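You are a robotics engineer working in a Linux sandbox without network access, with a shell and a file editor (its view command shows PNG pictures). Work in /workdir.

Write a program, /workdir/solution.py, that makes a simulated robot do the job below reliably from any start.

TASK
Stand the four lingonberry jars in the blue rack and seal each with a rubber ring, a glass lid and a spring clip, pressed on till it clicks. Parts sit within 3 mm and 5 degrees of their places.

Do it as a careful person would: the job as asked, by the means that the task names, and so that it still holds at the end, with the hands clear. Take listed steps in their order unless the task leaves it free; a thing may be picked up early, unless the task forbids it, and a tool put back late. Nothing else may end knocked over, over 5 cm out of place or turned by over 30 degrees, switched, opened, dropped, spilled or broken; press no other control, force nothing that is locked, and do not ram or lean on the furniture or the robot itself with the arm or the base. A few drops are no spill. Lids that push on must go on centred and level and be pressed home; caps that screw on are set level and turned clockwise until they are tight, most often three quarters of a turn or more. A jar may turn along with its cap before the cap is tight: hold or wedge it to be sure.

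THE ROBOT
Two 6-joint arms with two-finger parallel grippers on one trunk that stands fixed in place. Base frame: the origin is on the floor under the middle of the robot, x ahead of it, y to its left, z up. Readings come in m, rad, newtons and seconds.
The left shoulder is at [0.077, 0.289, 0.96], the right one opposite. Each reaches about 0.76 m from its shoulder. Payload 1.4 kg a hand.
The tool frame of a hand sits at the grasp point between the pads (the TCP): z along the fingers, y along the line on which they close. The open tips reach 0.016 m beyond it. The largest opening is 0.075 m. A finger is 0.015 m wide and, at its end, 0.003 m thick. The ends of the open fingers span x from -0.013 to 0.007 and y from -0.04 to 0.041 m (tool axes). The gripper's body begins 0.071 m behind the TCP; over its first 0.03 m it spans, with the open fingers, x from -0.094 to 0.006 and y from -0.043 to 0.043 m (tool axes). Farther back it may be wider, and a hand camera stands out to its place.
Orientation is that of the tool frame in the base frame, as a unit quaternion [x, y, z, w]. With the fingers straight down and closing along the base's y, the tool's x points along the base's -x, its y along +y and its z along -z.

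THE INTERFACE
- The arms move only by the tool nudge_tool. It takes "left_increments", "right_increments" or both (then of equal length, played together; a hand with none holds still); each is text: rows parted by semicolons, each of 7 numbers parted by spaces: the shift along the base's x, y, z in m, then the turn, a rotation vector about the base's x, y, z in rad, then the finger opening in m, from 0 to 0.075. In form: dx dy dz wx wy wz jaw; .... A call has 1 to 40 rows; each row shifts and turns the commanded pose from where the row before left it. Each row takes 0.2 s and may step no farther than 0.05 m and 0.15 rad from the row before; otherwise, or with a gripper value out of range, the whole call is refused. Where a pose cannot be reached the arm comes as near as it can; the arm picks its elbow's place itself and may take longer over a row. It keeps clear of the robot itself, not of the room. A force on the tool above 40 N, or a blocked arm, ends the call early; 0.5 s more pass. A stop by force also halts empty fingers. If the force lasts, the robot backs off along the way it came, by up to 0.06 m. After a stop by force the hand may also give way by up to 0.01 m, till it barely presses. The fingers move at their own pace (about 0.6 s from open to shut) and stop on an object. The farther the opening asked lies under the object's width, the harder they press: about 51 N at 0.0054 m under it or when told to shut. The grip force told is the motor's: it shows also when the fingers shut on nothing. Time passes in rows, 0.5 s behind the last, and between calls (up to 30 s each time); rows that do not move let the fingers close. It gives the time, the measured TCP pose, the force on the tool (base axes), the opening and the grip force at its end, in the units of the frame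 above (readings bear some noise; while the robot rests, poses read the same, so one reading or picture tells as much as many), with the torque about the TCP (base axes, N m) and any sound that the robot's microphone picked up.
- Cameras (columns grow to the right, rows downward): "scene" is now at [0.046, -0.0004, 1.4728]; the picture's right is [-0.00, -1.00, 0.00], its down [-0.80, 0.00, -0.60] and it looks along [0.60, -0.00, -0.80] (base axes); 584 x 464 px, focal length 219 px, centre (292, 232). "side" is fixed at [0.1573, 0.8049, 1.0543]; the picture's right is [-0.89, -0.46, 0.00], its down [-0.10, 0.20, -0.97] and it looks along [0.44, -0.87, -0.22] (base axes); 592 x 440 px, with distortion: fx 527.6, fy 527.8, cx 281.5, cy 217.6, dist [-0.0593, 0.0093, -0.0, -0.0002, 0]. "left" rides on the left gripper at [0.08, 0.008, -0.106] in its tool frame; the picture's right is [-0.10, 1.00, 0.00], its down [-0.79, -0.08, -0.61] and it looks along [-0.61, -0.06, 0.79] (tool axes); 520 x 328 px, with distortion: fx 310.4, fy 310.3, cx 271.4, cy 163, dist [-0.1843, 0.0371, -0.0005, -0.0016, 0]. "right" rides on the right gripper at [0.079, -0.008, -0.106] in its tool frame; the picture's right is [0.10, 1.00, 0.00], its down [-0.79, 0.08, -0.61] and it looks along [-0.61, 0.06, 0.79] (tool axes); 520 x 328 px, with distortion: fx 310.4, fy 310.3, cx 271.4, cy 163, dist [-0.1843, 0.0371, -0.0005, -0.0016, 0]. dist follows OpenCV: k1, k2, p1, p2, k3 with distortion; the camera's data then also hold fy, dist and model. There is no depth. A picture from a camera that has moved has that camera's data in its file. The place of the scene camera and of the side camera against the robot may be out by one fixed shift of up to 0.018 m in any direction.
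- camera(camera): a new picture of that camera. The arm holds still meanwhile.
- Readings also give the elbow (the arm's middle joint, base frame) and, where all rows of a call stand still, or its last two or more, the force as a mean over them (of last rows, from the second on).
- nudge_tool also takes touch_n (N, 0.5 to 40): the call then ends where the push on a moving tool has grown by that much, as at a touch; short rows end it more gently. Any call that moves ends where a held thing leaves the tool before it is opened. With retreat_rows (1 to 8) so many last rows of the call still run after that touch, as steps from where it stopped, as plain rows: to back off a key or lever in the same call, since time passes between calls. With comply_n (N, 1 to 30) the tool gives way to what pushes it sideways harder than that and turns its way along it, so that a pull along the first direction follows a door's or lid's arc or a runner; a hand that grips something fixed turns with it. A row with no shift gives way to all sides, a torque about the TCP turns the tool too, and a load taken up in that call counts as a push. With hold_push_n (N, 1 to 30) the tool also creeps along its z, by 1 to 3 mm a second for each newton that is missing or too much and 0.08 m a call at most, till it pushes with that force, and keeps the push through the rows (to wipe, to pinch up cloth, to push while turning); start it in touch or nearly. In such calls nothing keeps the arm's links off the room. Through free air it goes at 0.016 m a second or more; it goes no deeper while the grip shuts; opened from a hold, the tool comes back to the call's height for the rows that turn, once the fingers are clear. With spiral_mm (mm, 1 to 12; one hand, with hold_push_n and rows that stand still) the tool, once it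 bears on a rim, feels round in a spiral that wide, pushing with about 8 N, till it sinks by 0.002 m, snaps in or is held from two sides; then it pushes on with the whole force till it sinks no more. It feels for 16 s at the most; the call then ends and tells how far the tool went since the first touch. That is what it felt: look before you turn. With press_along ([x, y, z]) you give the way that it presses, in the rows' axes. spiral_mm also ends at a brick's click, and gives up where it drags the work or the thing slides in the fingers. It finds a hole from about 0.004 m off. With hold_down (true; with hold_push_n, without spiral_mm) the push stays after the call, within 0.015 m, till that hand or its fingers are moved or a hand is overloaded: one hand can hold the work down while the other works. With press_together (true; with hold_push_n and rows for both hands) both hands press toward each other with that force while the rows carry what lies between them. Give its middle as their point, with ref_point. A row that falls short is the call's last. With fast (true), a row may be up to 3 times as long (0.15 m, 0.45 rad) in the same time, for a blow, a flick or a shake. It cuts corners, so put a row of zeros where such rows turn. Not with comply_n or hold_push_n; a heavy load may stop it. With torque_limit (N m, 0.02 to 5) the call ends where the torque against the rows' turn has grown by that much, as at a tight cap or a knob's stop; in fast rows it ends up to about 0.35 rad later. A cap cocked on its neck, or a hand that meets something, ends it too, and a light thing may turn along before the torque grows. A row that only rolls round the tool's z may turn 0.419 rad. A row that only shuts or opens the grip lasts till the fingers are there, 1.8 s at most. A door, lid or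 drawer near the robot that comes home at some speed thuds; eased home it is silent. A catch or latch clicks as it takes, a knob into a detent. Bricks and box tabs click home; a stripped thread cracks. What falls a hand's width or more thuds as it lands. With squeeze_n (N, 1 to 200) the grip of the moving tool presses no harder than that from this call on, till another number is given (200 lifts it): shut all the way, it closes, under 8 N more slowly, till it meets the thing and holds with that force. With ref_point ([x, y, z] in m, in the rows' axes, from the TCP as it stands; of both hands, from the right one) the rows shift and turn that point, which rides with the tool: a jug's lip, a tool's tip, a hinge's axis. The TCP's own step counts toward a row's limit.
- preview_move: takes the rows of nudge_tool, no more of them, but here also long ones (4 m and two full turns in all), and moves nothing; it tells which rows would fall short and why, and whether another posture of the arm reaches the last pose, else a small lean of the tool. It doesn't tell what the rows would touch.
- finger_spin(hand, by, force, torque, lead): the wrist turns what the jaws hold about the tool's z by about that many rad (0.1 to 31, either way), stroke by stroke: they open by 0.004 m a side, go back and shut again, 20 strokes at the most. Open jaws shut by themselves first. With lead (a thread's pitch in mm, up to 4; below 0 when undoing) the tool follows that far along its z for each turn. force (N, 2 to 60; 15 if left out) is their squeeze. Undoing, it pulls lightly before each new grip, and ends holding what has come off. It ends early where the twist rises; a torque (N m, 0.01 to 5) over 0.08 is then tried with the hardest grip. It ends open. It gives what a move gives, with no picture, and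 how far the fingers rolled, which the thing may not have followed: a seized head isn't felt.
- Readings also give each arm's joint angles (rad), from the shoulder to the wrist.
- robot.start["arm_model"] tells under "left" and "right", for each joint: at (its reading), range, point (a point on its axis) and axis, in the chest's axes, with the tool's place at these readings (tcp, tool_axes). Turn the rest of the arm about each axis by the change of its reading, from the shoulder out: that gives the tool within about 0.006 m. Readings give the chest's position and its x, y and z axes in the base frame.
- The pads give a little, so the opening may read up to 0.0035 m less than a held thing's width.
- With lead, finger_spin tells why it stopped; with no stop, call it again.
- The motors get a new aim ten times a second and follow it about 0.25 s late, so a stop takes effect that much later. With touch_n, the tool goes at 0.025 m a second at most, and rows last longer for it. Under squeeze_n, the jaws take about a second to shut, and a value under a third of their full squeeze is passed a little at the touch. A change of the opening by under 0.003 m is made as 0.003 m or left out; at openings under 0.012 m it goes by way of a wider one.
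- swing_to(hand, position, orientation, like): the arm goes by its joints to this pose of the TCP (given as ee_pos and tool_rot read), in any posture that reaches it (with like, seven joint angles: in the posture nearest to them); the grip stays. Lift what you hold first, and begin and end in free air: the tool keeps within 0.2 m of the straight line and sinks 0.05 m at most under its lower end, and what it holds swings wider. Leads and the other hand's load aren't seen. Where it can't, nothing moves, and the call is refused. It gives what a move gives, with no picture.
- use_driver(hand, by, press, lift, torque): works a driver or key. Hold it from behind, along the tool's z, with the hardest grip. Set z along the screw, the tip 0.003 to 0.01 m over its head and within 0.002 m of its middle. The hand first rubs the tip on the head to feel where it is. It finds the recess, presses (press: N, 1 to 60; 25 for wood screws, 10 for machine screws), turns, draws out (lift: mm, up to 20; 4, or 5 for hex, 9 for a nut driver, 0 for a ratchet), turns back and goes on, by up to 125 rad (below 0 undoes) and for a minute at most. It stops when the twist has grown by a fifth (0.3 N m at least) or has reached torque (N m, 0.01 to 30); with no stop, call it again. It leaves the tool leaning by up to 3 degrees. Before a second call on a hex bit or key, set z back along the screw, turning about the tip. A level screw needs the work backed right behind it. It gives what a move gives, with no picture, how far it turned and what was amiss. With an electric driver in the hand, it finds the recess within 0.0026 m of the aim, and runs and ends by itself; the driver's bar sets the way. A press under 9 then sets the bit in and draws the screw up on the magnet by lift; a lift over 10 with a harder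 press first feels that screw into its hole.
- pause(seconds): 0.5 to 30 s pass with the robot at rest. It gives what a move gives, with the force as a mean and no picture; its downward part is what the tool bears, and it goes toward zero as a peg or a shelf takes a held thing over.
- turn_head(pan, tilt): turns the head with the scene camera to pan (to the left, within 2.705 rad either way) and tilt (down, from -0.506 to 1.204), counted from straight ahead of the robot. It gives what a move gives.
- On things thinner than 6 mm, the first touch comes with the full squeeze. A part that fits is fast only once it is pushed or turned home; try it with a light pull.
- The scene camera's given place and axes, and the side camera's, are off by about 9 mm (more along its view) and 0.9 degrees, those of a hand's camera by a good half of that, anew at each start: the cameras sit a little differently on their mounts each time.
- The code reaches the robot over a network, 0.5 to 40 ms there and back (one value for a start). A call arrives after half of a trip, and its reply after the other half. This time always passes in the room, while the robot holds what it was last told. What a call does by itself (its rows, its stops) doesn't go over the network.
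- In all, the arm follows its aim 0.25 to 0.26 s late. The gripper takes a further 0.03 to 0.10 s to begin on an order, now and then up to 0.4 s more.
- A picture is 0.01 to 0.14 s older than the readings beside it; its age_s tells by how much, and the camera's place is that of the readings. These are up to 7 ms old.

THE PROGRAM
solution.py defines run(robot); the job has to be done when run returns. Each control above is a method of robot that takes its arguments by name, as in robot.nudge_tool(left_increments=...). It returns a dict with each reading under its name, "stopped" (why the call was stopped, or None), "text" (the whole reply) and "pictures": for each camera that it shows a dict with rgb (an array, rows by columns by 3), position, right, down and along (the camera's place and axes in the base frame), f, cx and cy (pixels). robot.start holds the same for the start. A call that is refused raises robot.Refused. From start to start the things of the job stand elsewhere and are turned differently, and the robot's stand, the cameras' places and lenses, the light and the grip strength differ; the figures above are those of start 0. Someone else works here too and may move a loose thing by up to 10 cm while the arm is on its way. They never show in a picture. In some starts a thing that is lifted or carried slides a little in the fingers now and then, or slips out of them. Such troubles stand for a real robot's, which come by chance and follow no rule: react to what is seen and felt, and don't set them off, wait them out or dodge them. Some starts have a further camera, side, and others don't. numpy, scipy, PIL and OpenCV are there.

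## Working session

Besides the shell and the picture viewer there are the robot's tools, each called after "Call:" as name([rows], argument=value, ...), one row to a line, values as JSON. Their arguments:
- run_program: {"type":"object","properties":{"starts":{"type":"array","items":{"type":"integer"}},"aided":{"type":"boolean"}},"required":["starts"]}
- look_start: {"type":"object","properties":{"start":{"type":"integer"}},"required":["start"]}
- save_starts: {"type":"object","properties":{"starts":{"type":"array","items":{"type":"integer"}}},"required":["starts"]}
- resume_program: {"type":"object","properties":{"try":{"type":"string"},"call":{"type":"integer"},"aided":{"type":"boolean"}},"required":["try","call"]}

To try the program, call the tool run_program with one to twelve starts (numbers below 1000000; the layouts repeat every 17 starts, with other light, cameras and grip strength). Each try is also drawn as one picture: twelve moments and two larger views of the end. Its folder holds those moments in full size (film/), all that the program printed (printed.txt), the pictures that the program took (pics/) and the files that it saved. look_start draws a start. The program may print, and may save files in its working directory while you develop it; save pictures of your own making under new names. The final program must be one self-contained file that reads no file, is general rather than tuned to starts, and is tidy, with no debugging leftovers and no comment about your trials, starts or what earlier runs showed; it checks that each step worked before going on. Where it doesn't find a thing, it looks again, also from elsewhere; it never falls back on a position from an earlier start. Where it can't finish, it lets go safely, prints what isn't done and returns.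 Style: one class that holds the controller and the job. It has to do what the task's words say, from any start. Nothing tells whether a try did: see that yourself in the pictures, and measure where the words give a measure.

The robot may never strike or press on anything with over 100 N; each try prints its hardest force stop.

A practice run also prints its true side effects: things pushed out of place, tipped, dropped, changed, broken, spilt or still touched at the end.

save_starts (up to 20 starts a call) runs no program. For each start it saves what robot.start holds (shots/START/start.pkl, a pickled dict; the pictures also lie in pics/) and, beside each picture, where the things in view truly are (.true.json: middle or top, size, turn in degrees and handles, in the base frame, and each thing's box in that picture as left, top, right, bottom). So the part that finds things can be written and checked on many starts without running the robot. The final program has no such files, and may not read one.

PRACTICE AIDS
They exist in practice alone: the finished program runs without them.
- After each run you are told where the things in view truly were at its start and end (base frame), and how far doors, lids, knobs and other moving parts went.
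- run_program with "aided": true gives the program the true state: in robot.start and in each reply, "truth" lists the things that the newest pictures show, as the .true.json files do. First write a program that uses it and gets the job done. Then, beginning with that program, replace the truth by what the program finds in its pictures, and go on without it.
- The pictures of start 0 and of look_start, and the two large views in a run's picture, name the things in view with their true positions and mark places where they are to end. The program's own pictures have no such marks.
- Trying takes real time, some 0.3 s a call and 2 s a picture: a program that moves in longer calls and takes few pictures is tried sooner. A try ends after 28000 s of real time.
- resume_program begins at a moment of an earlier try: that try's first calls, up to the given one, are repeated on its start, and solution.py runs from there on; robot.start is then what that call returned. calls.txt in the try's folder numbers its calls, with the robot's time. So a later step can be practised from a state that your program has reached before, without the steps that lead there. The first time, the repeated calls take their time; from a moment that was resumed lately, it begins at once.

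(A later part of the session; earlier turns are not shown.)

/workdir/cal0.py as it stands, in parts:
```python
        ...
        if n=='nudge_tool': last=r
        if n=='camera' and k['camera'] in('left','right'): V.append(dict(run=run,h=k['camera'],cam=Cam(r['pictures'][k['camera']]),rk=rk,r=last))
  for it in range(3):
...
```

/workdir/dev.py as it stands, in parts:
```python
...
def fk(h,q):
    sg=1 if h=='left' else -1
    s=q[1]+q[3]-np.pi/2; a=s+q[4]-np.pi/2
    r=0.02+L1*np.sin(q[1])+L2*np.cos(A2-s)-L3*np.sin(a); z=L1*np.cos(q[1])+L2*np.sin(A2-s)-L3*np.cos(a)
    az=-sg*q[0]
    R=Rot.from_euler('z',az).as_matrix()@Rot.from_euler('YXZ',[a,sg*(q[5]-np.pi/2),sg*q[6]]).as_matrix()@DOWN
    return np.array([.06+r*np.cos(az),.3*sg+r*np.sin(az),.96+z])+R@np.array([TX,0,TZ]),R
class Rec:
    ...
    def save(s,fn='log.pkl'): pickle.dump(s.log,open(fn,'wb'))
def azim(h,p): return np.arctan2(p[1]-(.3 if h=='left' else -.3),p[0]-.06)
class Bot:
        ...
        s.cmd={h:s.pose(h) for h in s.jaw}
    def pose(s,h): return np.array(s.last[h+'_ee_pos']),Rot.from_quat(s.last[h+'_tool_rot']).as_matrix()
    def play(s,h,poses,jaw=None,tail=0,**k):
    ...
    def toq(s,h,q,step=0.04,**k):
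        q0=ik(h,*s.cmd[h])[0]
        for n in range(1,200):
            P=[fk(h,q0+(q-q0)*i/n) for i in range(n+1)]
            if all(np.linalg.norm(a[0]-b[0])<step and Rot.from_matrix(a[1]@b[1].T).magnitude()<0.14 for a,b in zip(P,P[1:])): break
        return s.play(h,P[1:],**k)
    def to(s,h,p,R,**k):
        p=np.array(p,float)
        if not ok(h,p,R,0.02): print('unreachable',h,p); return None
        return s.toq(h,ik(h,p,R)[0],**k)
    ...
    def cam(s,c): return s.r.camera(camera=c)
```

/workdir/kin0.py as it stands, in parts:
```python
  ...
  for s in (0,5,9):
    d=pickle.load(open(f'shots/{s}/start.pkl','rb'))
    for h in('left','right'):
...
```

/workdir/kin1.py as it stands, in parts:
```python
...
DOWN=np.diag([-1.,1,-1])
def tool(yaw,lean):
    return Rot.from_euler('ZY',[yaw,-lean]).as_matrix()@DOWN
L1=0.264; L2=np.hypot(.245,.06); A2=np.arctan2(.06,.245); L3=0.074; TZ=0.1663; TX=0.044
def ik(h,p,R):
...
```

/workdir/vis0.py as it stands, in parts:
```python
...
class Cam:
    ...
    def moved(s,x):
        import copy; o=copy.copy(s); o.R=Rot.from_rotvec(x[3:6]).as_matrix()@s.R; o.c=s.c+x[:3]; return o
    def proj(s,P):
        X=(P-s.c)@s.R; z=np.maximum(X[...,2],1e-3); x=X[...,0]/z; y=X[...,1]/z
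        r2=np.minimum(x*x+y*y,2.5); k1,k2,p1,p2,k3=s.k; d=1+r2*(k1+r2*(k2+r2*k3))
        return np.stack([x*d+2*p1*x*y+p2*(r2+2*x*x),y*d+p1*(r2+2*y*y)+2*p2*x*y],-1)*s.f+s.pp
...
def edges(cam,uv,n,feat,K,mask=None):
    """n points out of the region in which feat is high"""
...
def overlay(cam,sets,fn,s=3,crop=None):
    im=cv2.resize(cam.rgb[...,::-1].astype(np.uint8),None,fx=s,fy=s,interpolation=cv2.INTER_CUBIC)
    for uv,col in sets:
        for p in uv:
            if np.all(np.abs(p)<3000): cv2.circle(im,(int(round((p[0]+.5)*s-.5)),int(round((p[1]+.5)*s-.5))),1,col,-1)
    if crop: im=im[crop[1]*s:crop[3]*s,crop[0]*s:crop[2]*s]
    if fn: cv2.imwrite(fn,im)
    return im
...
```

View /workdir/v/a.png

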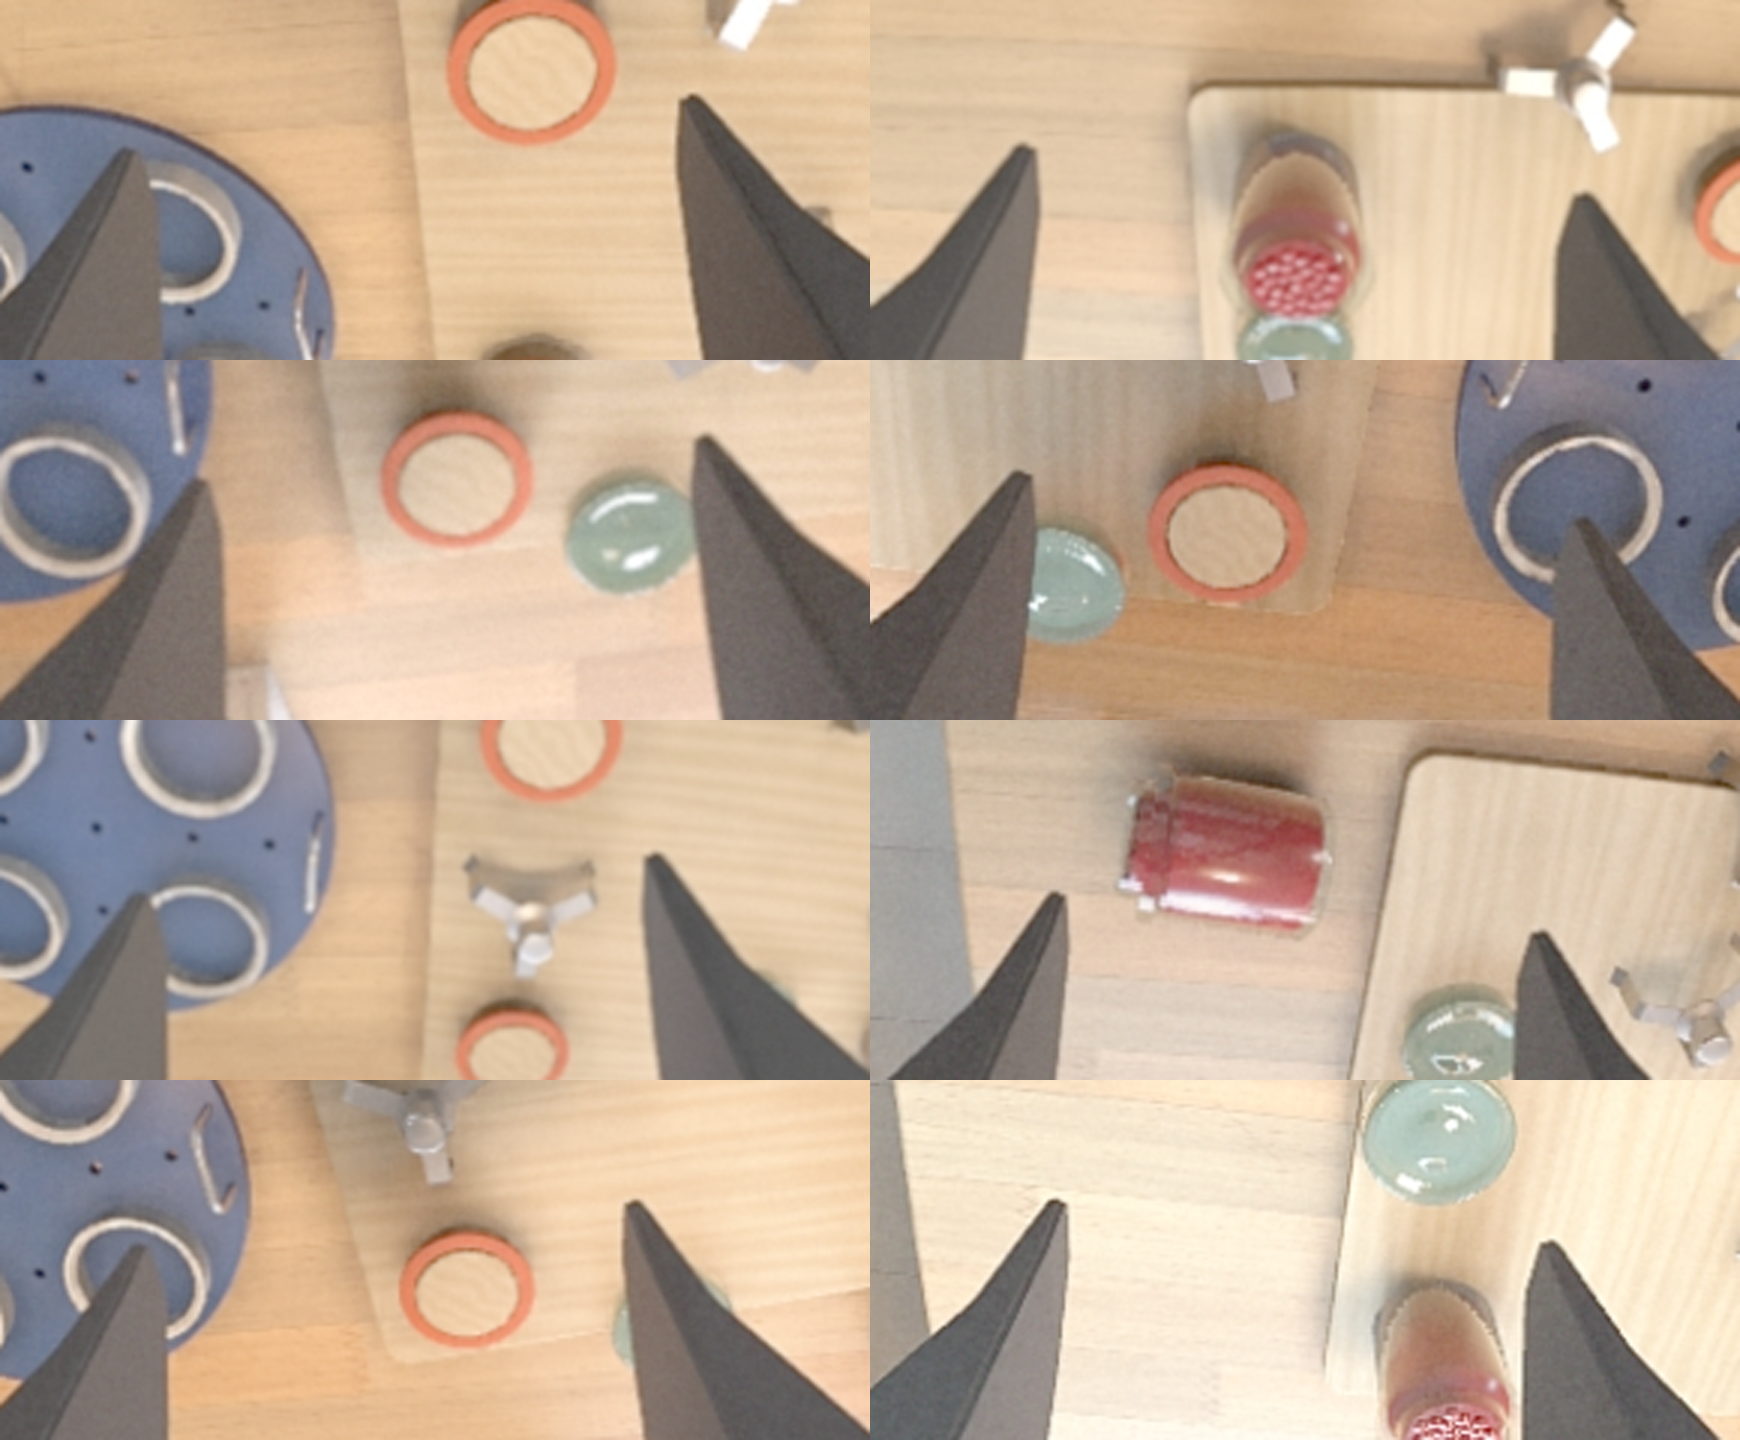

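```bash
cd /workdir; cat > fing0.py <<'E'
from vis0 import *
def toolcam(d,h):
    c=Cam(d['pictures'][h]); R=Rot.from_quat(d[h+'_tool_rot']).as_matrix(); p=np.array(d[h+'_ee_pos'])
    c.R=R.T@c.R; c.c=R.T@(c.c-p); return c
def dark(c): return -np.log(c.max(-1)+15)
# inner outline x at given z, outer thickness at given z
ZI=np.array([.016,.008,0,-.01,-.02,-.03]); ZO=np.array([.016,.005,-.005,-.015,-.025,-.035,-.045])
g0=np.r_[.006,[-.002,-.007,-.012,-.018,-.025,-.033],[.002,.005,.008,.012,.016,.02,.025]]
def fpts(g,w):
    P=[];T=[]
    for s in(-1,1):
        inner=[(x,s*w/2,z) for x,z in zip(g[1:7],ZI)][::-1]
        line=np.array(inner+[(g[0],s*w/2,.016)]+[(g[0],s*(w/2+t),z) for t,z in zip(g[7:],ZO)])
        for a,b in zip(line,line[1:]):
            for f in(.15,.38,.62,.85): P.append(a+(b-a)*f); T.append(s*(b-a))
    return np.array(P),np.array(T)
def nrm(cam,P,T):
    uv=cam.proj(P); t=cam.proj(P+1e-2*T)-uv; n=np.stack([t[:,1],-t[:,0]],1); return uv,n/np.linalg.norm(n,axis=1,keepdims=True)
def tips(c):
    g=cv2.GaussianBlur(c.rgb.max(-1),(0,0),1); m=(g<min(75,np.percentile(g[:150],60)*.45)).astype(np.uint8)
    m=cv2.morphologyEx(m,cv2.MORPH_OPEN,np.ones((3,3)))
    n,l=cv2.connectedComponents(m); o=[]
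    for x,a,b in((130,150,230),(410,320,400)):
        k=(l==l[230,x])[:,a:b]; k[:80]=0; ys,xs=np.nonzero(k); o.append((xs[ys==ys.min()].mean()+a,ys.min()))
    return np.array(o)
V=[]
for s in range(17):
    d=pickle.load(open(f'shots/{s}/start.pkl','rb'))
    for h in('left','right'):
        c=toolcam(d,h); t=tips(c); P=np.array([[.006,-.0385,.016],[.006,.0385,.016]])
        x=least_squares(lambda x:np.r_[(c.moved(np.r_[x,0,0,0]).proj(P)-t).ravel()],np.zeros(3),loss='cauchy').x
        V.append(dict(s=s,h=h,c=c,x=np.r_[x,0,0,0]))
g=g0.copy(); sig=np.r_[[.005]*3,[.008]*3]
for K in(20,14,8,5,3,2,2):
    H=np.eye(len(g))*1e4; b=np.zeros(len(g)); allr=[]
    for v in V:
        c=v['c'].moved(v['x']); P,T=fpts(g,.075); uv,n=nrm(c,P,T); q,s=edges(c,uv,n,dark,K); ok=s>.3
        f=lambda y:((v['c'].moved(y[:6]).proj(fpts(y[6:],.075)[0][ok])-q[ok])*n[ok]).sum(1)
        y=np.r_[v['x'],g]; r0=f(y); J=np.array([(f(y+1e-6*e)-r0)/1e-6 for e in np.eye(len(y))]).T; allr.append(np.median(np.abs(r0)))
        w=1/(1+(r0/(K/4))**2)/(K/4)**2; A=J.T@(J*w[:,None]); B=J.T@(w*r0); A[:6,:6]+=np.diag(1/sig**2); B[:6]+=v['x']/sig**2
        S=A[6:,:6]@np.linalg.inv(A[:6,:6]); H+=A[6:,6:]-S@A[:6,6:]; b+=B[6:]-S@B[:6]; v['AB']=A,B; v['e']=q[ok]
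    d=-np.linalg.solve(H,b); g=g+d
    for v in V: A,B=v['AB']; v['x']=v['x']-np.linalg.solve(A[:6,:6],B[:6]+A[:6,6:]@d)
    print(K,np.round(np.percentile(allr,[50,90,100]),2),(g*1e3).round(1))
X=np.array([v['x'] for v in V])*np.r_[[1e3]*3,[57.3]*3]; print(X[:6].round(1),X.mean(0),X.std(0))
print(V[0]['c'].c,V[0]['c'].R,V[1]['c'].c,V[1]['c'].R)
ims=[overlay(v['c'],[(v['c'].moved(v['x']).proj(fpts(g,.075)[0]),(0,255,0)),(v['e'],(0,0,255))],None,2,(60,80,480,300)) for v in V[:4]]
cv2.imwrite('v/a.png',np.vstack([np.hstack(ims[:2]),np.hstack(ims[2:])]))
E
python3 fing0.py
```

```text
20 [ 3.85  5.69 11.44] [  8.9  -0.5  -6.9 -14.2 -20.6 -27.8 -34.4   2.7   4.6   5.8   9.3  13.6  17.6  21.3]
14 [0.58 1.45 3.76] [  8.7  -1.3  -9.5 -15.6 -22.4 -29.2 -35.4   2.7   4.7   6.2   9.   13.4  17.4  21.5]
8 [0.33 0.74 1.31] [  8.7  -2.5  -9.6 -16.1 -22.7 -29.4 -35.8   2.6   4.7   6.2   8.9  13.3  17.4  21.6]
5 [0.23 0.39 0.91] [  8.8  -2.4  -9.6 -16.2 -22.7 -29.3 -35.8   2.6   4.7   6.2   8.9  13.3  17.4  21.6]
3 [0.19 0.32 0.64] [  8.9  -2.1  -9.5 -16.1 -22.6 -29.3 -35.8   2.6   4.7   6.2   8.9  13.3  17.3  21.5]
2 [0.16 0.24 0.47] [  9.   -1.9  -9.4 -16.  -22.4 -29.2 -35.9   2.7   4.7   6.2   8.8  13.2  17.3  21.4]
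2 [0.13 0.23 0.41] [  9.   -1.9  -9.4 -16.  -22.4 -29.2 -35.9   2.7   4.7   6.2   8.8  13.2  17.3  21.4]
[[-8.1  0.4 12.1 -1.1  0.1  0.3]
 [-4.1 -1.9 14.4 -0.4  0.8 -0.3]
 [-4.  -3.9 -2.5  0.1 -0.2  0.2]
 [-6.3  0.1 12.7 -0.2  0.   0.1]
 [ 1.1  5.   3.9  0.4  0.4 -0.3]
 [11.6 -2.6 -0.3 -0.4  0.1 -0.3]] [ 0.0001 -0.8173  2.9821 -0.182   0.2509  0.0165] [5.3842 2.8918 6.8547 0.3414 0.3249 0.3546]
[ 0.0796  0.0069 -0.1066] [[-0.0957 -0.7859 -0.6108]
 [ 0.9954 -0.0742 -0.0605]
 [ 0.0022 -0.6138  0.7894]] [ 0.0797 -0.008  -0.1065] [[ 0.0984 -0.7868 -0.6094]
 [ 0.9951  0.0796  0.058 ]
 [ 0.0029 -0.6121  0.7907]]
```

View /workdir/v/a.png

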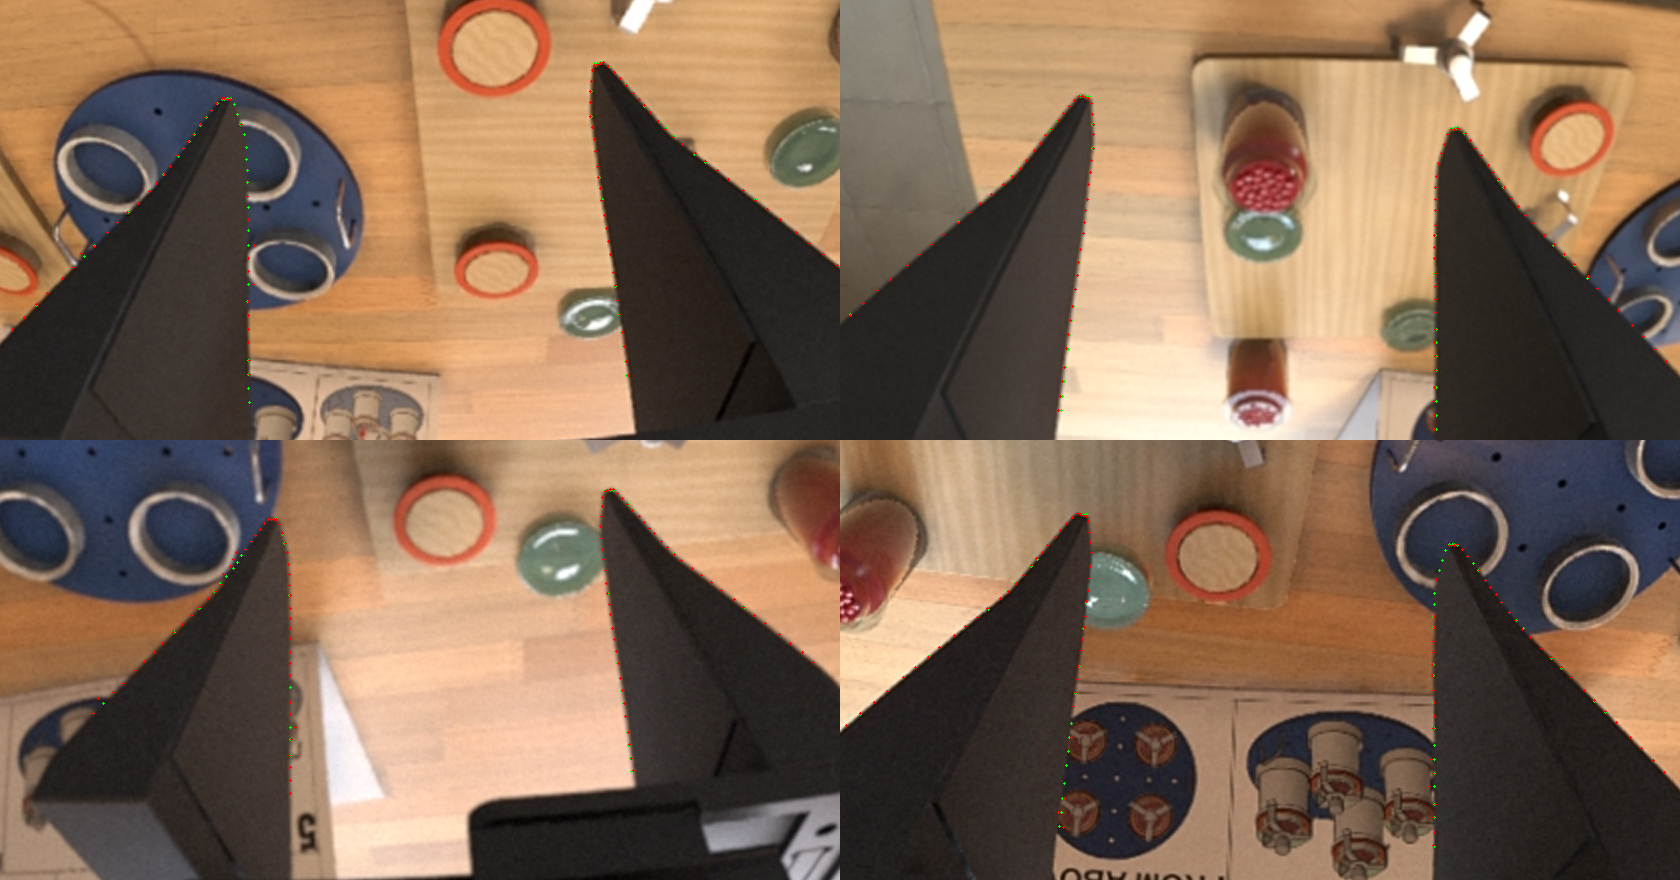

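```bash
cd /workdir; cat > cal2.py <<'E'
# offline calibration for dev: joint offsets + compliance, mount from fingers
from vis0 import *
from dev import *
J6=[0,1,3,4,5,6]
def frames(h,q):
    sg=1 if h=='left' else -1
    s=q[1]+q[3]-np.pi/2; a=s+q[4]-np.pi/2; az=-sg*q[0]; Rz=Rot.from_euler('z',az).as_matrix(); b=np.array([.06,.3*sg,.96])
    p1=np.array([.02,0,0]); p3=p1+L1*np.array([np.sin(q[1]),0,np.cos(q[1])]); p4=p3+L2*np.array([np.cos(A2-s),0,np.sin(A2-s)]); p5=p4-L3*np.array([np.sin(a),0,np.cos(a)])
    p,R=fk(h,q); y=Rz[:,1]
    P=np.array([b,b+Rz@p1,b+Rz@p3,b+Rz@p4,b+Rz@p5,b+Rz@p5])
    A=np.array([[0,0,-sg],y,y,y,sg*Rz@np.array([np.cos(a),0,-np.sin(a)]),-sg*R[:,2]])
    return P,A,p,R
def grav(h,q):
    P,A,p,R=frames(h,q)
    ms=[(1.3,(P[1]+P[2])/2,1),(1.0,(P[2]+P[3])/2,2),(.45,P[4],3),(.9,P[4]+R@np.array([0,0,.06]),5)]
    return np.array([sum(m*np.cross(c-P[j],[0,0,-9.81])@A[j] for m,c,l in ms if l>=j) for j in range(6)])
def dq(h,q,th):
    o=np.zeros(7); o[J6]=th[:6]+th[6:12]*grav(h,q)/10; return o
def truetool(h,q,th):
    p,R=fk(h,q+dq(h,q,th)); return p+th[12:15],R
MOUNT={('005_start0','left'):[-8.1,.4,12.1,-1.1,.1,.3],('005_start0','right'):[-4.1,-1.9,14.4,-.4,.8,-.3],('005_start1','left'):[-4,-3.9,-2.5,.1,-.2,.2],('005_start1','right'):[-6.3,.1,12.7,-.2,0,.1]}
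def truecam(h,pic,r,th):
    c=Cam(pic); p=np.array(r[h+'_ee_pos']); R=Rot.from_quat(r[h+'_tool_rot']).as_matrix()
    q=ik(h,p,R)[0]; pt,Rt=truetool(h,q,th)
    cR=Rot.from_rotvec(th[18:21]).as_matrix()@R.T@c.R; cc=R.T@(c.c-p)+th[15:18]
    c.R=Rt@cR; c.c=pt+Rt@cc; return c
if __name__=='__main__':
  V=pickle.load(open('cal0.pkl','rb')); out={}
  for (run,h),m in MOUNT.items():
    W=[v for v in V if v['run']==run and v['h']==h]; m=np.array(m)*np.r_[[1e-3]*3,[1/57.3]*3]
    def res(th):
        o=[]
        for v in W:
            r=v['r']; c=v['cam']; p=np.array(r[h+'_ee_pos']); R=Rot.from_quat(r[h+'_tool_rot']).as_matrix(); pt,Rt=truetool(h,ik(h,p,R)[0],th)
            cR=Rt@Rot.from_rotvec(th[18:21]).as_matrix()@R.T@c.R; cc=pt+Rt@(R.T@(c.c-p)+th[15:18]); t=c.moved(v['x'])
            w=Rot.from_matrix(t.R@cR.T).as_rotvec(); o.append(np.r_[(t.c-cc+np.cross(w,np.r_[v['rk'][:2],.75]-cc))/.0007,w/.003])
        return np.r_[np.ravel(o),th[:6]/.03,th[6:12]/.06,th[12:15]/.003,(th[15:18]-m[:3])/.0005,(th[18:]-m[3:])/.003]
    s=least_squares(res,np.zeros(21)); out[run[4:],h]=s.x; print(run,h,(s.x*1e3).round(1),s.fun[:-21].reshape(-1,6).std(0).round(2))
  pickle.dump(out,open('cal2.pkl','wb'))
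E
python3 cal2.py
cat > dev2.py <<'E'
from cal2 import *
DEL=np.array([.004,.015,0,.012,.012,.009,.007])
class Bot2(Bot):
    def __init__(s,robot,start):
        super().__init__(robot); s.th={h:pickle.load(open('/workdir/cal2.pkl','rb'))[f'start{start}',h] for h in('left','right')}; s.out=open('out.txt','w')
    def say(s,*a): print(*a,file=s.out,flush=True)
    def q(s,h): return ik(h,*s.pose(h))[0]
    def true(s,h): return truetool(h,s.q(h),s.th[h])
    def qfor(s,h,p,R):
        q=ik(h,np.array(p)-s.th[h][12:15],R)[0]; return q-dq(h,q,s.th[h])
    def go(s,h,p,R,fine=0,**k):
        q=s.qfor(h,p,R); s.toq(h,q,**k)
        for i in range(fine):
            pt,Rt=s.true(h); e=np.array(p)-pt
            if np.linalg.norm(e)<.001: break
            s.line(h,d=e)
    def show(s,h,tag=''):
        r=s.last; p,R=s.true(h)
        s.say(tag,r['time_s'],np.round(p,4),np.round(Rot.from_matrix(R@DOWN).as_euler('ZYX',degrees=True),1),'lag',np.round((s.cmd[h][0]-s.pose(h)[0])*1000,1),'F',r[h+'_contact_force'],'w',r[h+'_gripper_width'],r[h+'_grasp_force'],r['stopped'] or '',[l for l in r['text'].split('\n') if not l.startswith(('left_','right_','time','chest','head','left joints','right joints'))] or '')
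    def look(s,h,tgt,yaw,lean,dist,up=.2,**k):
        R=tool(azim(h,tgt)+yaw,lean); v=R@np.array([-.61,0,.79])-up*R@np.array([-.79,0,-.61])
        p=np.array(tgt)-dist*v/np.linalg.norm(v)-R@np.array([.08,0,-.106])
        s.go(h,p,R,**k); return p
    def truth(s,name,near,r=None):
        T=[t for t in (r or s.last)['truth'] if name in t['name']]
        if not T: return None
        t=min(T,key=lambda t:np.linalg.norm(np.array(t['centre'][:2])-near[:2])); return t['centre'],t['yaw'],t['tilt']
E
cat > solution.py <<'E'
import sys; sys.path.insert(0,'/workdir')
from dev2 import *
def run(robot):
    rec=Rec(robot); b=Bot2(rec,0)
    try:
        b.to('left',(0.25,0.5,1.0),tool(0,0))
        h='right'
        for name,t,dz in(('jar',(.393,-.459,.80),0),('lid',(.478,-.454,.756),0),('ring',(.381,-.259,.767),0),('clip',(.472,-.251,.775),0)):
            t=np.array(t)
            for yaw,lean,dist in((0,-.3,.19),(.9,0,.18),(.9,.3,.17)) if name!='jar' else ((0,-.3,.2),(0,0,.2),(.3,.35,.2)):
                if name=='clip': yaw=-yaw*.5+.2; 
                if name=='lid': dist+=.02
                p,R=b.true(h); b.line(h,d=(0,0,max(0,.89-p[2])))
                R=tool(azim(h,t)+yaw,lean); v=R@np.array([-.61,0,.79])-.1*R@np.array([-.79,0,-.61])
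                p=t-dist*v/np.linalg.norm(v)-R@np.array([.08,0,-.106])
                b.go(h,(p[0],p[1],.89),R); b.go(h,p,R,tail=1); b.show(h,name); b.cam(h)
        b.line(h,d=(0,0,.12))
        # the hands look at each other
        b.go('right',(.36,-.06,.95),tool(0,0)); 
        b.go('left',(.40,.16,.98),tool(-np.pi/2,.6),tail=1); b.cam('left'); b.show('left'); b.show('right'); b.cam('side')
        b.go('right',(.36,-.06,.95),tool(np.pi/2,0),tail=1); b.cam('left'); b.show('right')
        b.go('right',(.36,-.06,.95),tool(-1.2,0),tail=1); b.cam('left'); b.show('right'); b.cam('scene')
        b.go('right',(.3,-.45,.98),tool(0,0))
        b.go('left',(.36,.42,.95),tool(.47,0),tail=1); b.cam('side'); b.show('left')
        b.go('left',(.36,.42,.95),tool(-1.1,0),tail=1); b.cam('side'); b.show('left')
    finally: rec.save()
E
```

```text
005_start0 left [-14.8 -27.   23.5 -60.1 -23.8  10.6   0.    8.7   9.5  18.5  -4.3  -0.  -12.   -1.8  -1.3  -8.7  -0.3  12.1 -23.2  -5.5   7.7] [0.93 1.09 1.28 0.59 0.52 0.75]
005_start0 right [ 9.1  0.9  6.1 10.  26.3 45.7  0.  -1.   3.1 52.4 -3.5 -0.   3.5 -1.4  0.8 -5.1 -1.8 14.3 -3.5  5.9 -4.9] [0.8  1.22 0.76 0.72 0.8  0.8 ]
005_start1 left [-10.2  -1.3   0.3  24.2  25.4 -26.7   0.    1.9  11.8  82.8  39.3  -0.    1.2  -6.8  -0.7  -3.9  -3.6  -2.2   4.6 -14.7   2.7] [0.99 1.13 0.99 0.66 1.04 1.18]
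005_start1 right [ -4.2  -9.5  -6.   31.9   0.4 -61.7   0.    6.6  59.4  93.2   8.8   0.   11.8   2.    0.6  -7.3   0.2  12.8   0.4  -9.4   1.1] [1.18 1.37 0.89 0.64 0.67 0.92]
```

Call:
run_program(starts=[0], aided=true)

```text
start 0: the program crashed; ended at 13 s after 14 calls; force stops 0; side effects: none; picture: runs/006_start0/film.png
truly, at the start (base frame, m): preserving rack middle [0.513, -0.068, 0.759], turned -87.0 degrees; lingonberry jar middle [0.678, 0.33, 0.768], turned 80.0 degrees; rubber ring middle [0.56, 0.13, 0.767], turned -90.0 degrees; glass lid middle [0.64, 0.208, 0.746], turned -118.0 degrees; lingonberry jar middle [0.636, -0.449, 0.776], turned 135.0 degrees; rubber ring middle [0.551, -0.249, 0.767], turned -87.0 degrees; glass lid middle [0.578, -0.322, 0.756], turned 74.0 degrees; lingonberry jar middle [0.392, 0.347, 0.786], turned -90.0 degrees; rubber ring middle [0.39, 0.13, 0.767], turned -90.0 degrees; glass lid middle [0.475, 0.33, 0.756], turned -90.0 degrees; lingonberry jar middle [0.393, -0.459, 0.786], turned -87.0 degrees; rubber ring middle [0.381, -0.259, 0.767], turned -87.0 degrees; glass lid middle [0.478, -0.454, 0.756], turned -87.0 degrees; spring clip middle [0.468, 0.217, 0.772], turned 122.0 degrees; spring clip middle [0.472, -0.251, 0.772], turned -62.0 degrees; spring clip middle [0.359, 0.205, 0.77], turned -115.0 degrees
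truly, at the end (base frame, m): preserving rack middle [0.513, -0.068, 0.759], turned -87.0 degrees; lingonberry jar middle [0.678, 0.33, 0.768], turned 80.0 degrees; rubber ring middle [0.56, 0.13, 0.767], turned -90.0 degrees; glass lid middle [0.64, 0.208, 0.746], turned -118.0 degrees; lingonberry jar middle [0.636, -0.449, 0.776], turned 135.0 degrees; rubber ring middle [0.551, -0.249, 0.767], turned -87.0 degrees; glass lid middle [0.578, -0.322, 0.756], turned 74.0 degrees; lingonberry jar middle [0.392, 0.347, 0.786], turned -90.0 degrees; rubber ring middle [0.39, 0.13, 0.767], turned -90.0 degrees; glass lid middle [0.475, 0.33, 0.756], turned -90.0 degrees; lingonberry jar middle [0.393, -0.459, 0.786], turned -87.0 degrees; rubber ring middle [0.381, -0.259, 0.767], turned -87.0 degrees; glass lid middle [0.478, -0.454, 0.756], turned -87.0 degrees; spring clip middle [0.468, 0.217, 0.772], turned 122.0 degrees; spring clip middle [0.472, -0.251, 0.772], turned -62.0 degrees; spring clip middle [0.359, 0.205, 0.77], turned -115.0 degrees
Traceback (most recent call last):
  File "solution.py", line 16, in run
    b.go(h,(p[0],p[1],.89),R); b.go(h,p,R,tail=1); b.show(h,name); b.cam(h)
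    ~~~~^^^^^^^^^^^^^^^^^^^^^
  File "/workdir/dev2.py", line 12, in go
    q=s.qfor(h,p,R); s.toq(h,q,**k)
  File "/workdir/dev2.py", line 10, in qfor
    q=ik(h,np.array(p)-s.th[h][12:15],R)[0]; return q-dq(h,q,s.th[h])
      ~~~~~~~~~~~~~~~~~~~~~~~~~~~~~~~~~~^^^
TypeError: 'NoneType' object is not subscriptable
```

```bash
cd /workdir; python3 - <<'E'
s=open('solution.py').read()
s=s.replace("                b.go(h,(p[0],p[1],.89),R)","                if not ok(h,np.array((p[0],p[1],.89)),R): continue\n                b.go(h,(p[0],p[1],.89),R)")
s=s.replace("((0,-.3,.19),(.9,0,.18),(.9,.3,.17))","((0,-.1,.18),(.9,0,.18),(.9,.3,.17))")
open('solution.py','w').write(s)
E
```

```text
(no output)
```

Call:
run_program(starts=[0], aided=true)

```text
start 0: the program ran to its end; ended at 65 s after 58 calls; force stops 0; side effects: none; picture: runs/007_start0/film.png
truly, at the start (base frame, m): preserving rack middle [0.513, -0.068, 0.759], turned -87.0 degrees; lingonberry jar middle [0.678, 0.33, 0.768], turned 80.0 degrees; rubber ring middle [0.56, 0.13, 0.767], turned -90.0 degrees; glass lid middle [0.64, 0.208, 0.746], turned -118.0 degrees; lingonberry jar middle [0.636, -0.449, 0.776], turned 135.0 degrees; rubber ring middle [0.551, -0.249, 0.767], turned -87.0 degrees; glass lid middle [0.578, -0.322, 0.756], turned 74.0 degrees; lingonberry jar middle [0.392, 0.347, 0.786], turned -90.0 degrees; rubber ring middle [0.39, 0.13, 0.767], turned -90.0 degrees; glass lid middle [0.475, 0.33, 0.756], turned -90.0 degrees; lingonberry jar middle [0.393, -0.459, 0.786], turned -87.0 degrees; rubber ring middle [0.381, -0.259, 0.767], turned -87.0 degrees; glass lid middle [0.478, -0.454, 0.756], turned -87.0 degrees; spring clip middle [0.468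, 0.217, 0.772], turned 122.0 degrees; spring clip middle [0.472, -0.251, 0.772], turned -62.0 degrees; spring clip middle [0.359, 0.205, 0.77], turned -115.0 degrees
truly, at the end (base frame, m): preserving rack middle [0.513, -0.068, 0.759], turned -87.0 degrees; lingonberry jar middle [0.678, 0.33, 0.768], turned 80.0 degrees; rubber ring middle [0.56, 0.13, 0.767], turned -90.0 degrees; glass lid middle [0.64, 0.208, 0.746], turned -118.0 degrees; lingonberry jar middle [0.636, -0.449, 0.776], turned 135.0 degrees; rubber ring middle [0.551, -0.249, 0.767], turned -87.0 degrees; glass lid middle [0.578, -0.322, 0.756], turned 74.0 degrees; lingonberry jar middle [0.392, 0.347, 0.786], turned -90.0 degrees; rubber ring middle [0.39, 0.13, 0.767], turned -90.0 degrees; glass lid middle [0.475, 0.33, 0.756], turned -90.0 degrees; lingonberry jar middle [0.393, -0.459, 0.786], turned -87.0 degrees; rubber ring middle [0.381, -0.259, 0.767], turned -87.0 degrees; glass lid middle [0.478, -0.454, 0.756], turned -87.0 degrees; spring clip middle [0.468, 0.217, 0.772], turned 122.0 degrees; spring clip middle [0.472, -0.251, 0.772], turned -62.0 degrees; spring clip middle [0.359, 0.205, 0.77], turned -115.0 degrees
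```

```bash
cd /workdir; cat > mont.py <<'E'
import sys,cv2,numpy as np
def mont(ims,cols,fn='/workdir/v/a.png'):
    H=max(i.shape[0] for i in ims); W=max(i.shape[1] for i in ims)
    ims=[cv2.copyMakeBorder(i,0,H-i.shape[0],0,W-i.shape[1],cv2.BORDER_CONSTANT) for i in ims]
    while len(ims)%cols: ims.append(np.zeros_like(ims[0]))
    cv2.imwrite(fn,np.vstack([np.hstack(ims[i:i+cols]) for i in range(0,len(ims),cols)]))
if __name__=='__main__':
    # mont.py cols scale x0,y0,x1,y1|- files...
    cols=int(sys.argv[1]); s=float(sys.argv[2]); ims=[]
    for f in sys.argv[4:]:
        im=cv2.imread(f)
        if sys.argv[3]!='-': x0,y0,x1,y1=map(int,sys.argv[3].split(',')); im=im[y0:y1,x0:x1]
        im=cv2.resize(im,None,fx=s,fy=s,interpolation=cv2.INTER_CUBIC if s>1 else cv2.INTER_AREA)
        cv2.putText(im,f.split('/')[-1][:-4],(3,12),0,.45,(0,255,255),1); ims.append(im)
    mont(ims,cols)
E
cat runs/007_start0/out.txt; ls runs/007_start0/pics/*.png | xargs -n1 basename | tr '\n' ' '; python3 mont.py 4 2.3 170,30,380,240 $(ls runs/007_start0/pics/*_right.png | tail -n +2)
```

```text
jar 6.8 [ 0.3699 -0.4516  0.869 ] [-25.3  -0.7  -0.6] lag [-0.3  3.8 -5.4] F [0.2, -0.4, 2.3] w 0.0751 0.1  
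jar 9.8 [ 0.3482 -0.4524  0.8547] [ -8.3 -20.3  -0.6] lag [-0.8  0.1 -3.8] F [-1.1, 1.0, 2.3] w 0.0751 0.0  
lid 14.4 [ 0.4558 -0.4672  0.8273] [30.9 -0.6 -0.3] lag [ 0.1 -0.2 -7.7] F [1.4, 0.0, 2.1] w 0.0751 0.1  
lid 18.0 [ 0.4483 -0.4738  0.8091] [ 31.4 -17.   -0.8] lag [-1.   1.1 -6.5] F [-0.1, 0.1, 2.4] w 0.0751 0.1  
ring 22.3 [ 0.3708 -0.2601  0.8196] [7.6 5.4 0.6] lag [-0.4 -0.2 -4.6] F [0.2, -0.6, 2.0] w 0.0751 0.1  
ring 26.7 [ 0.3751 -0.2726  0.8188] [58.6 -0.4 -0.3] lag [-2.1  0.6 -5.1] F [-0.3, 0.1, 1.6] w 0.0751 0.1  
ring 30.3 [ 0.3716 -0.2776  0.8052] [ 59.  -16.9  -0.4] lag [-1.4  0.7 -4.6] F [0.4, -0.1, 2.4] w 0.0751 0.1  
clip 34.5 [ 0.4637 -0.2551  0.8297] [18.4  4.9  0.5] lag [-1.8  0.8 -6.7] F [1.0, -0.2, 1.5] w 0.0751 0.1  
clip 38.1 [ 0.4582 -0.2489  0.8308] [-6.9 -0.7 -0.2] lag [-1.4 -0.1 -9.1] F [0.4, 0.3, 2.4] w 0.0751 0.0  
clip 41.5 [ 0.4516 -0.249   0.8168] [ -7.3 -17.3   0.4] lag [-0.3  0.7 -8.3] F [-0.1, -1.3, 2.5] w 0.0751 0.1  
 47.6 [0.3947 0.1634 0.9789] [-88.6 -34.   -1.1] lag [ 5.3 -3.5  1. ] F [-4.2, 0.6, -1.8] w 0.0751 0.1  
 47.6 [ 0.362 -0.061  0.951] [ 0.2 -0.9  0.2] lag [-2.1  1.  -1.1] F [-4.9, -3.5, -1.8] w 0.0751 0.1  
 50.8 [ 0.3618 -0.0615  0.946 ] [89.4  0.5  0.4] lag [-1.8  1.5  4.1] F [4.3, 4.1, 0.7] w 0.0751 0.1  
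 55.5 [ 0.3577 -0.0594  0.9456] [-67.8  -0.1  -1. ] lag [ 2.2 -0.6  4.5] F [6.0, 4.8, 2.3] w 0.0751 0.0  
 62.3 [0.3615 0.4182 0.9505] [26.4 -0.5 -0.5] lag [-1.4  1.8 -0.3] F [1.7, -0.7, 1.0] w 0.0751 0.1  
 65.4 [0.36   0.4191 0.9469] [-62.3  -0.2  -0.9] lag [0.1 0.9 3. ] F [5.3, 2.3, 1.9] w 0.0751 0.1  
000_left.png 000_right.png 000_scene.png 000_side.png 007_right.png 011_right.png 017_right.png 022_right.png 027_right.png 031_right.png 036_right.png 041_right.png 045_right.png 050_right.png 055_left.png 056_side.png 059_left.png 061_left.png 062_scene.png 066_side.png 068_side.png 
```

View /workdir/v/a.png

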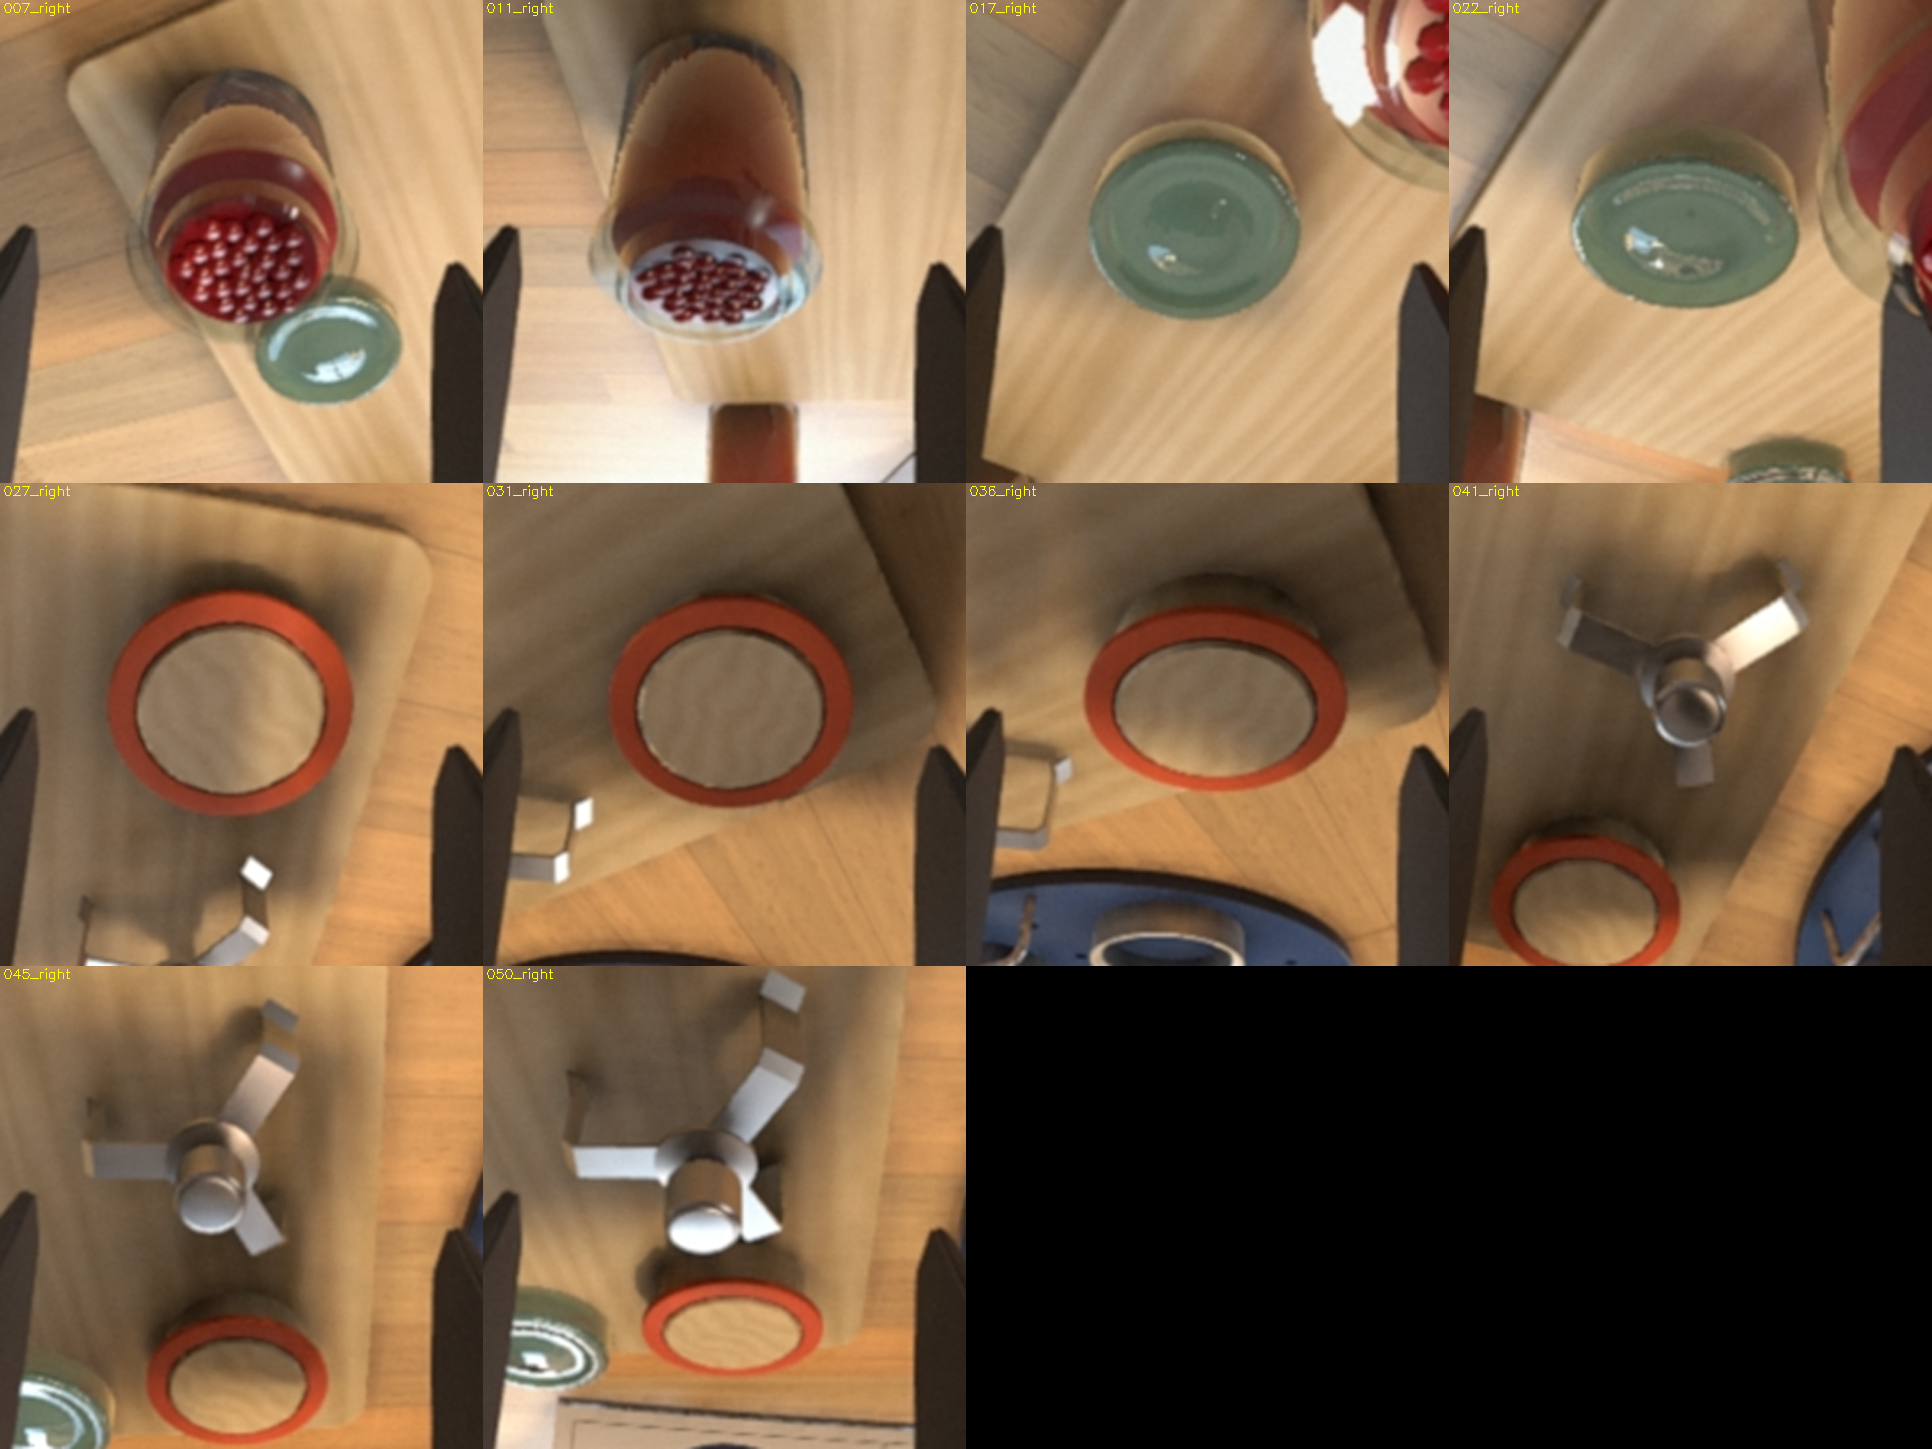

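```bash
cd /workdir; cd runs/007_start0/pics; python3 /workdir/mont.py 3 1.1 - 055_left.png 059_left.png 061_left.png 056_side.png 066_side.png 068_side.png
```

```text
(no output)
```

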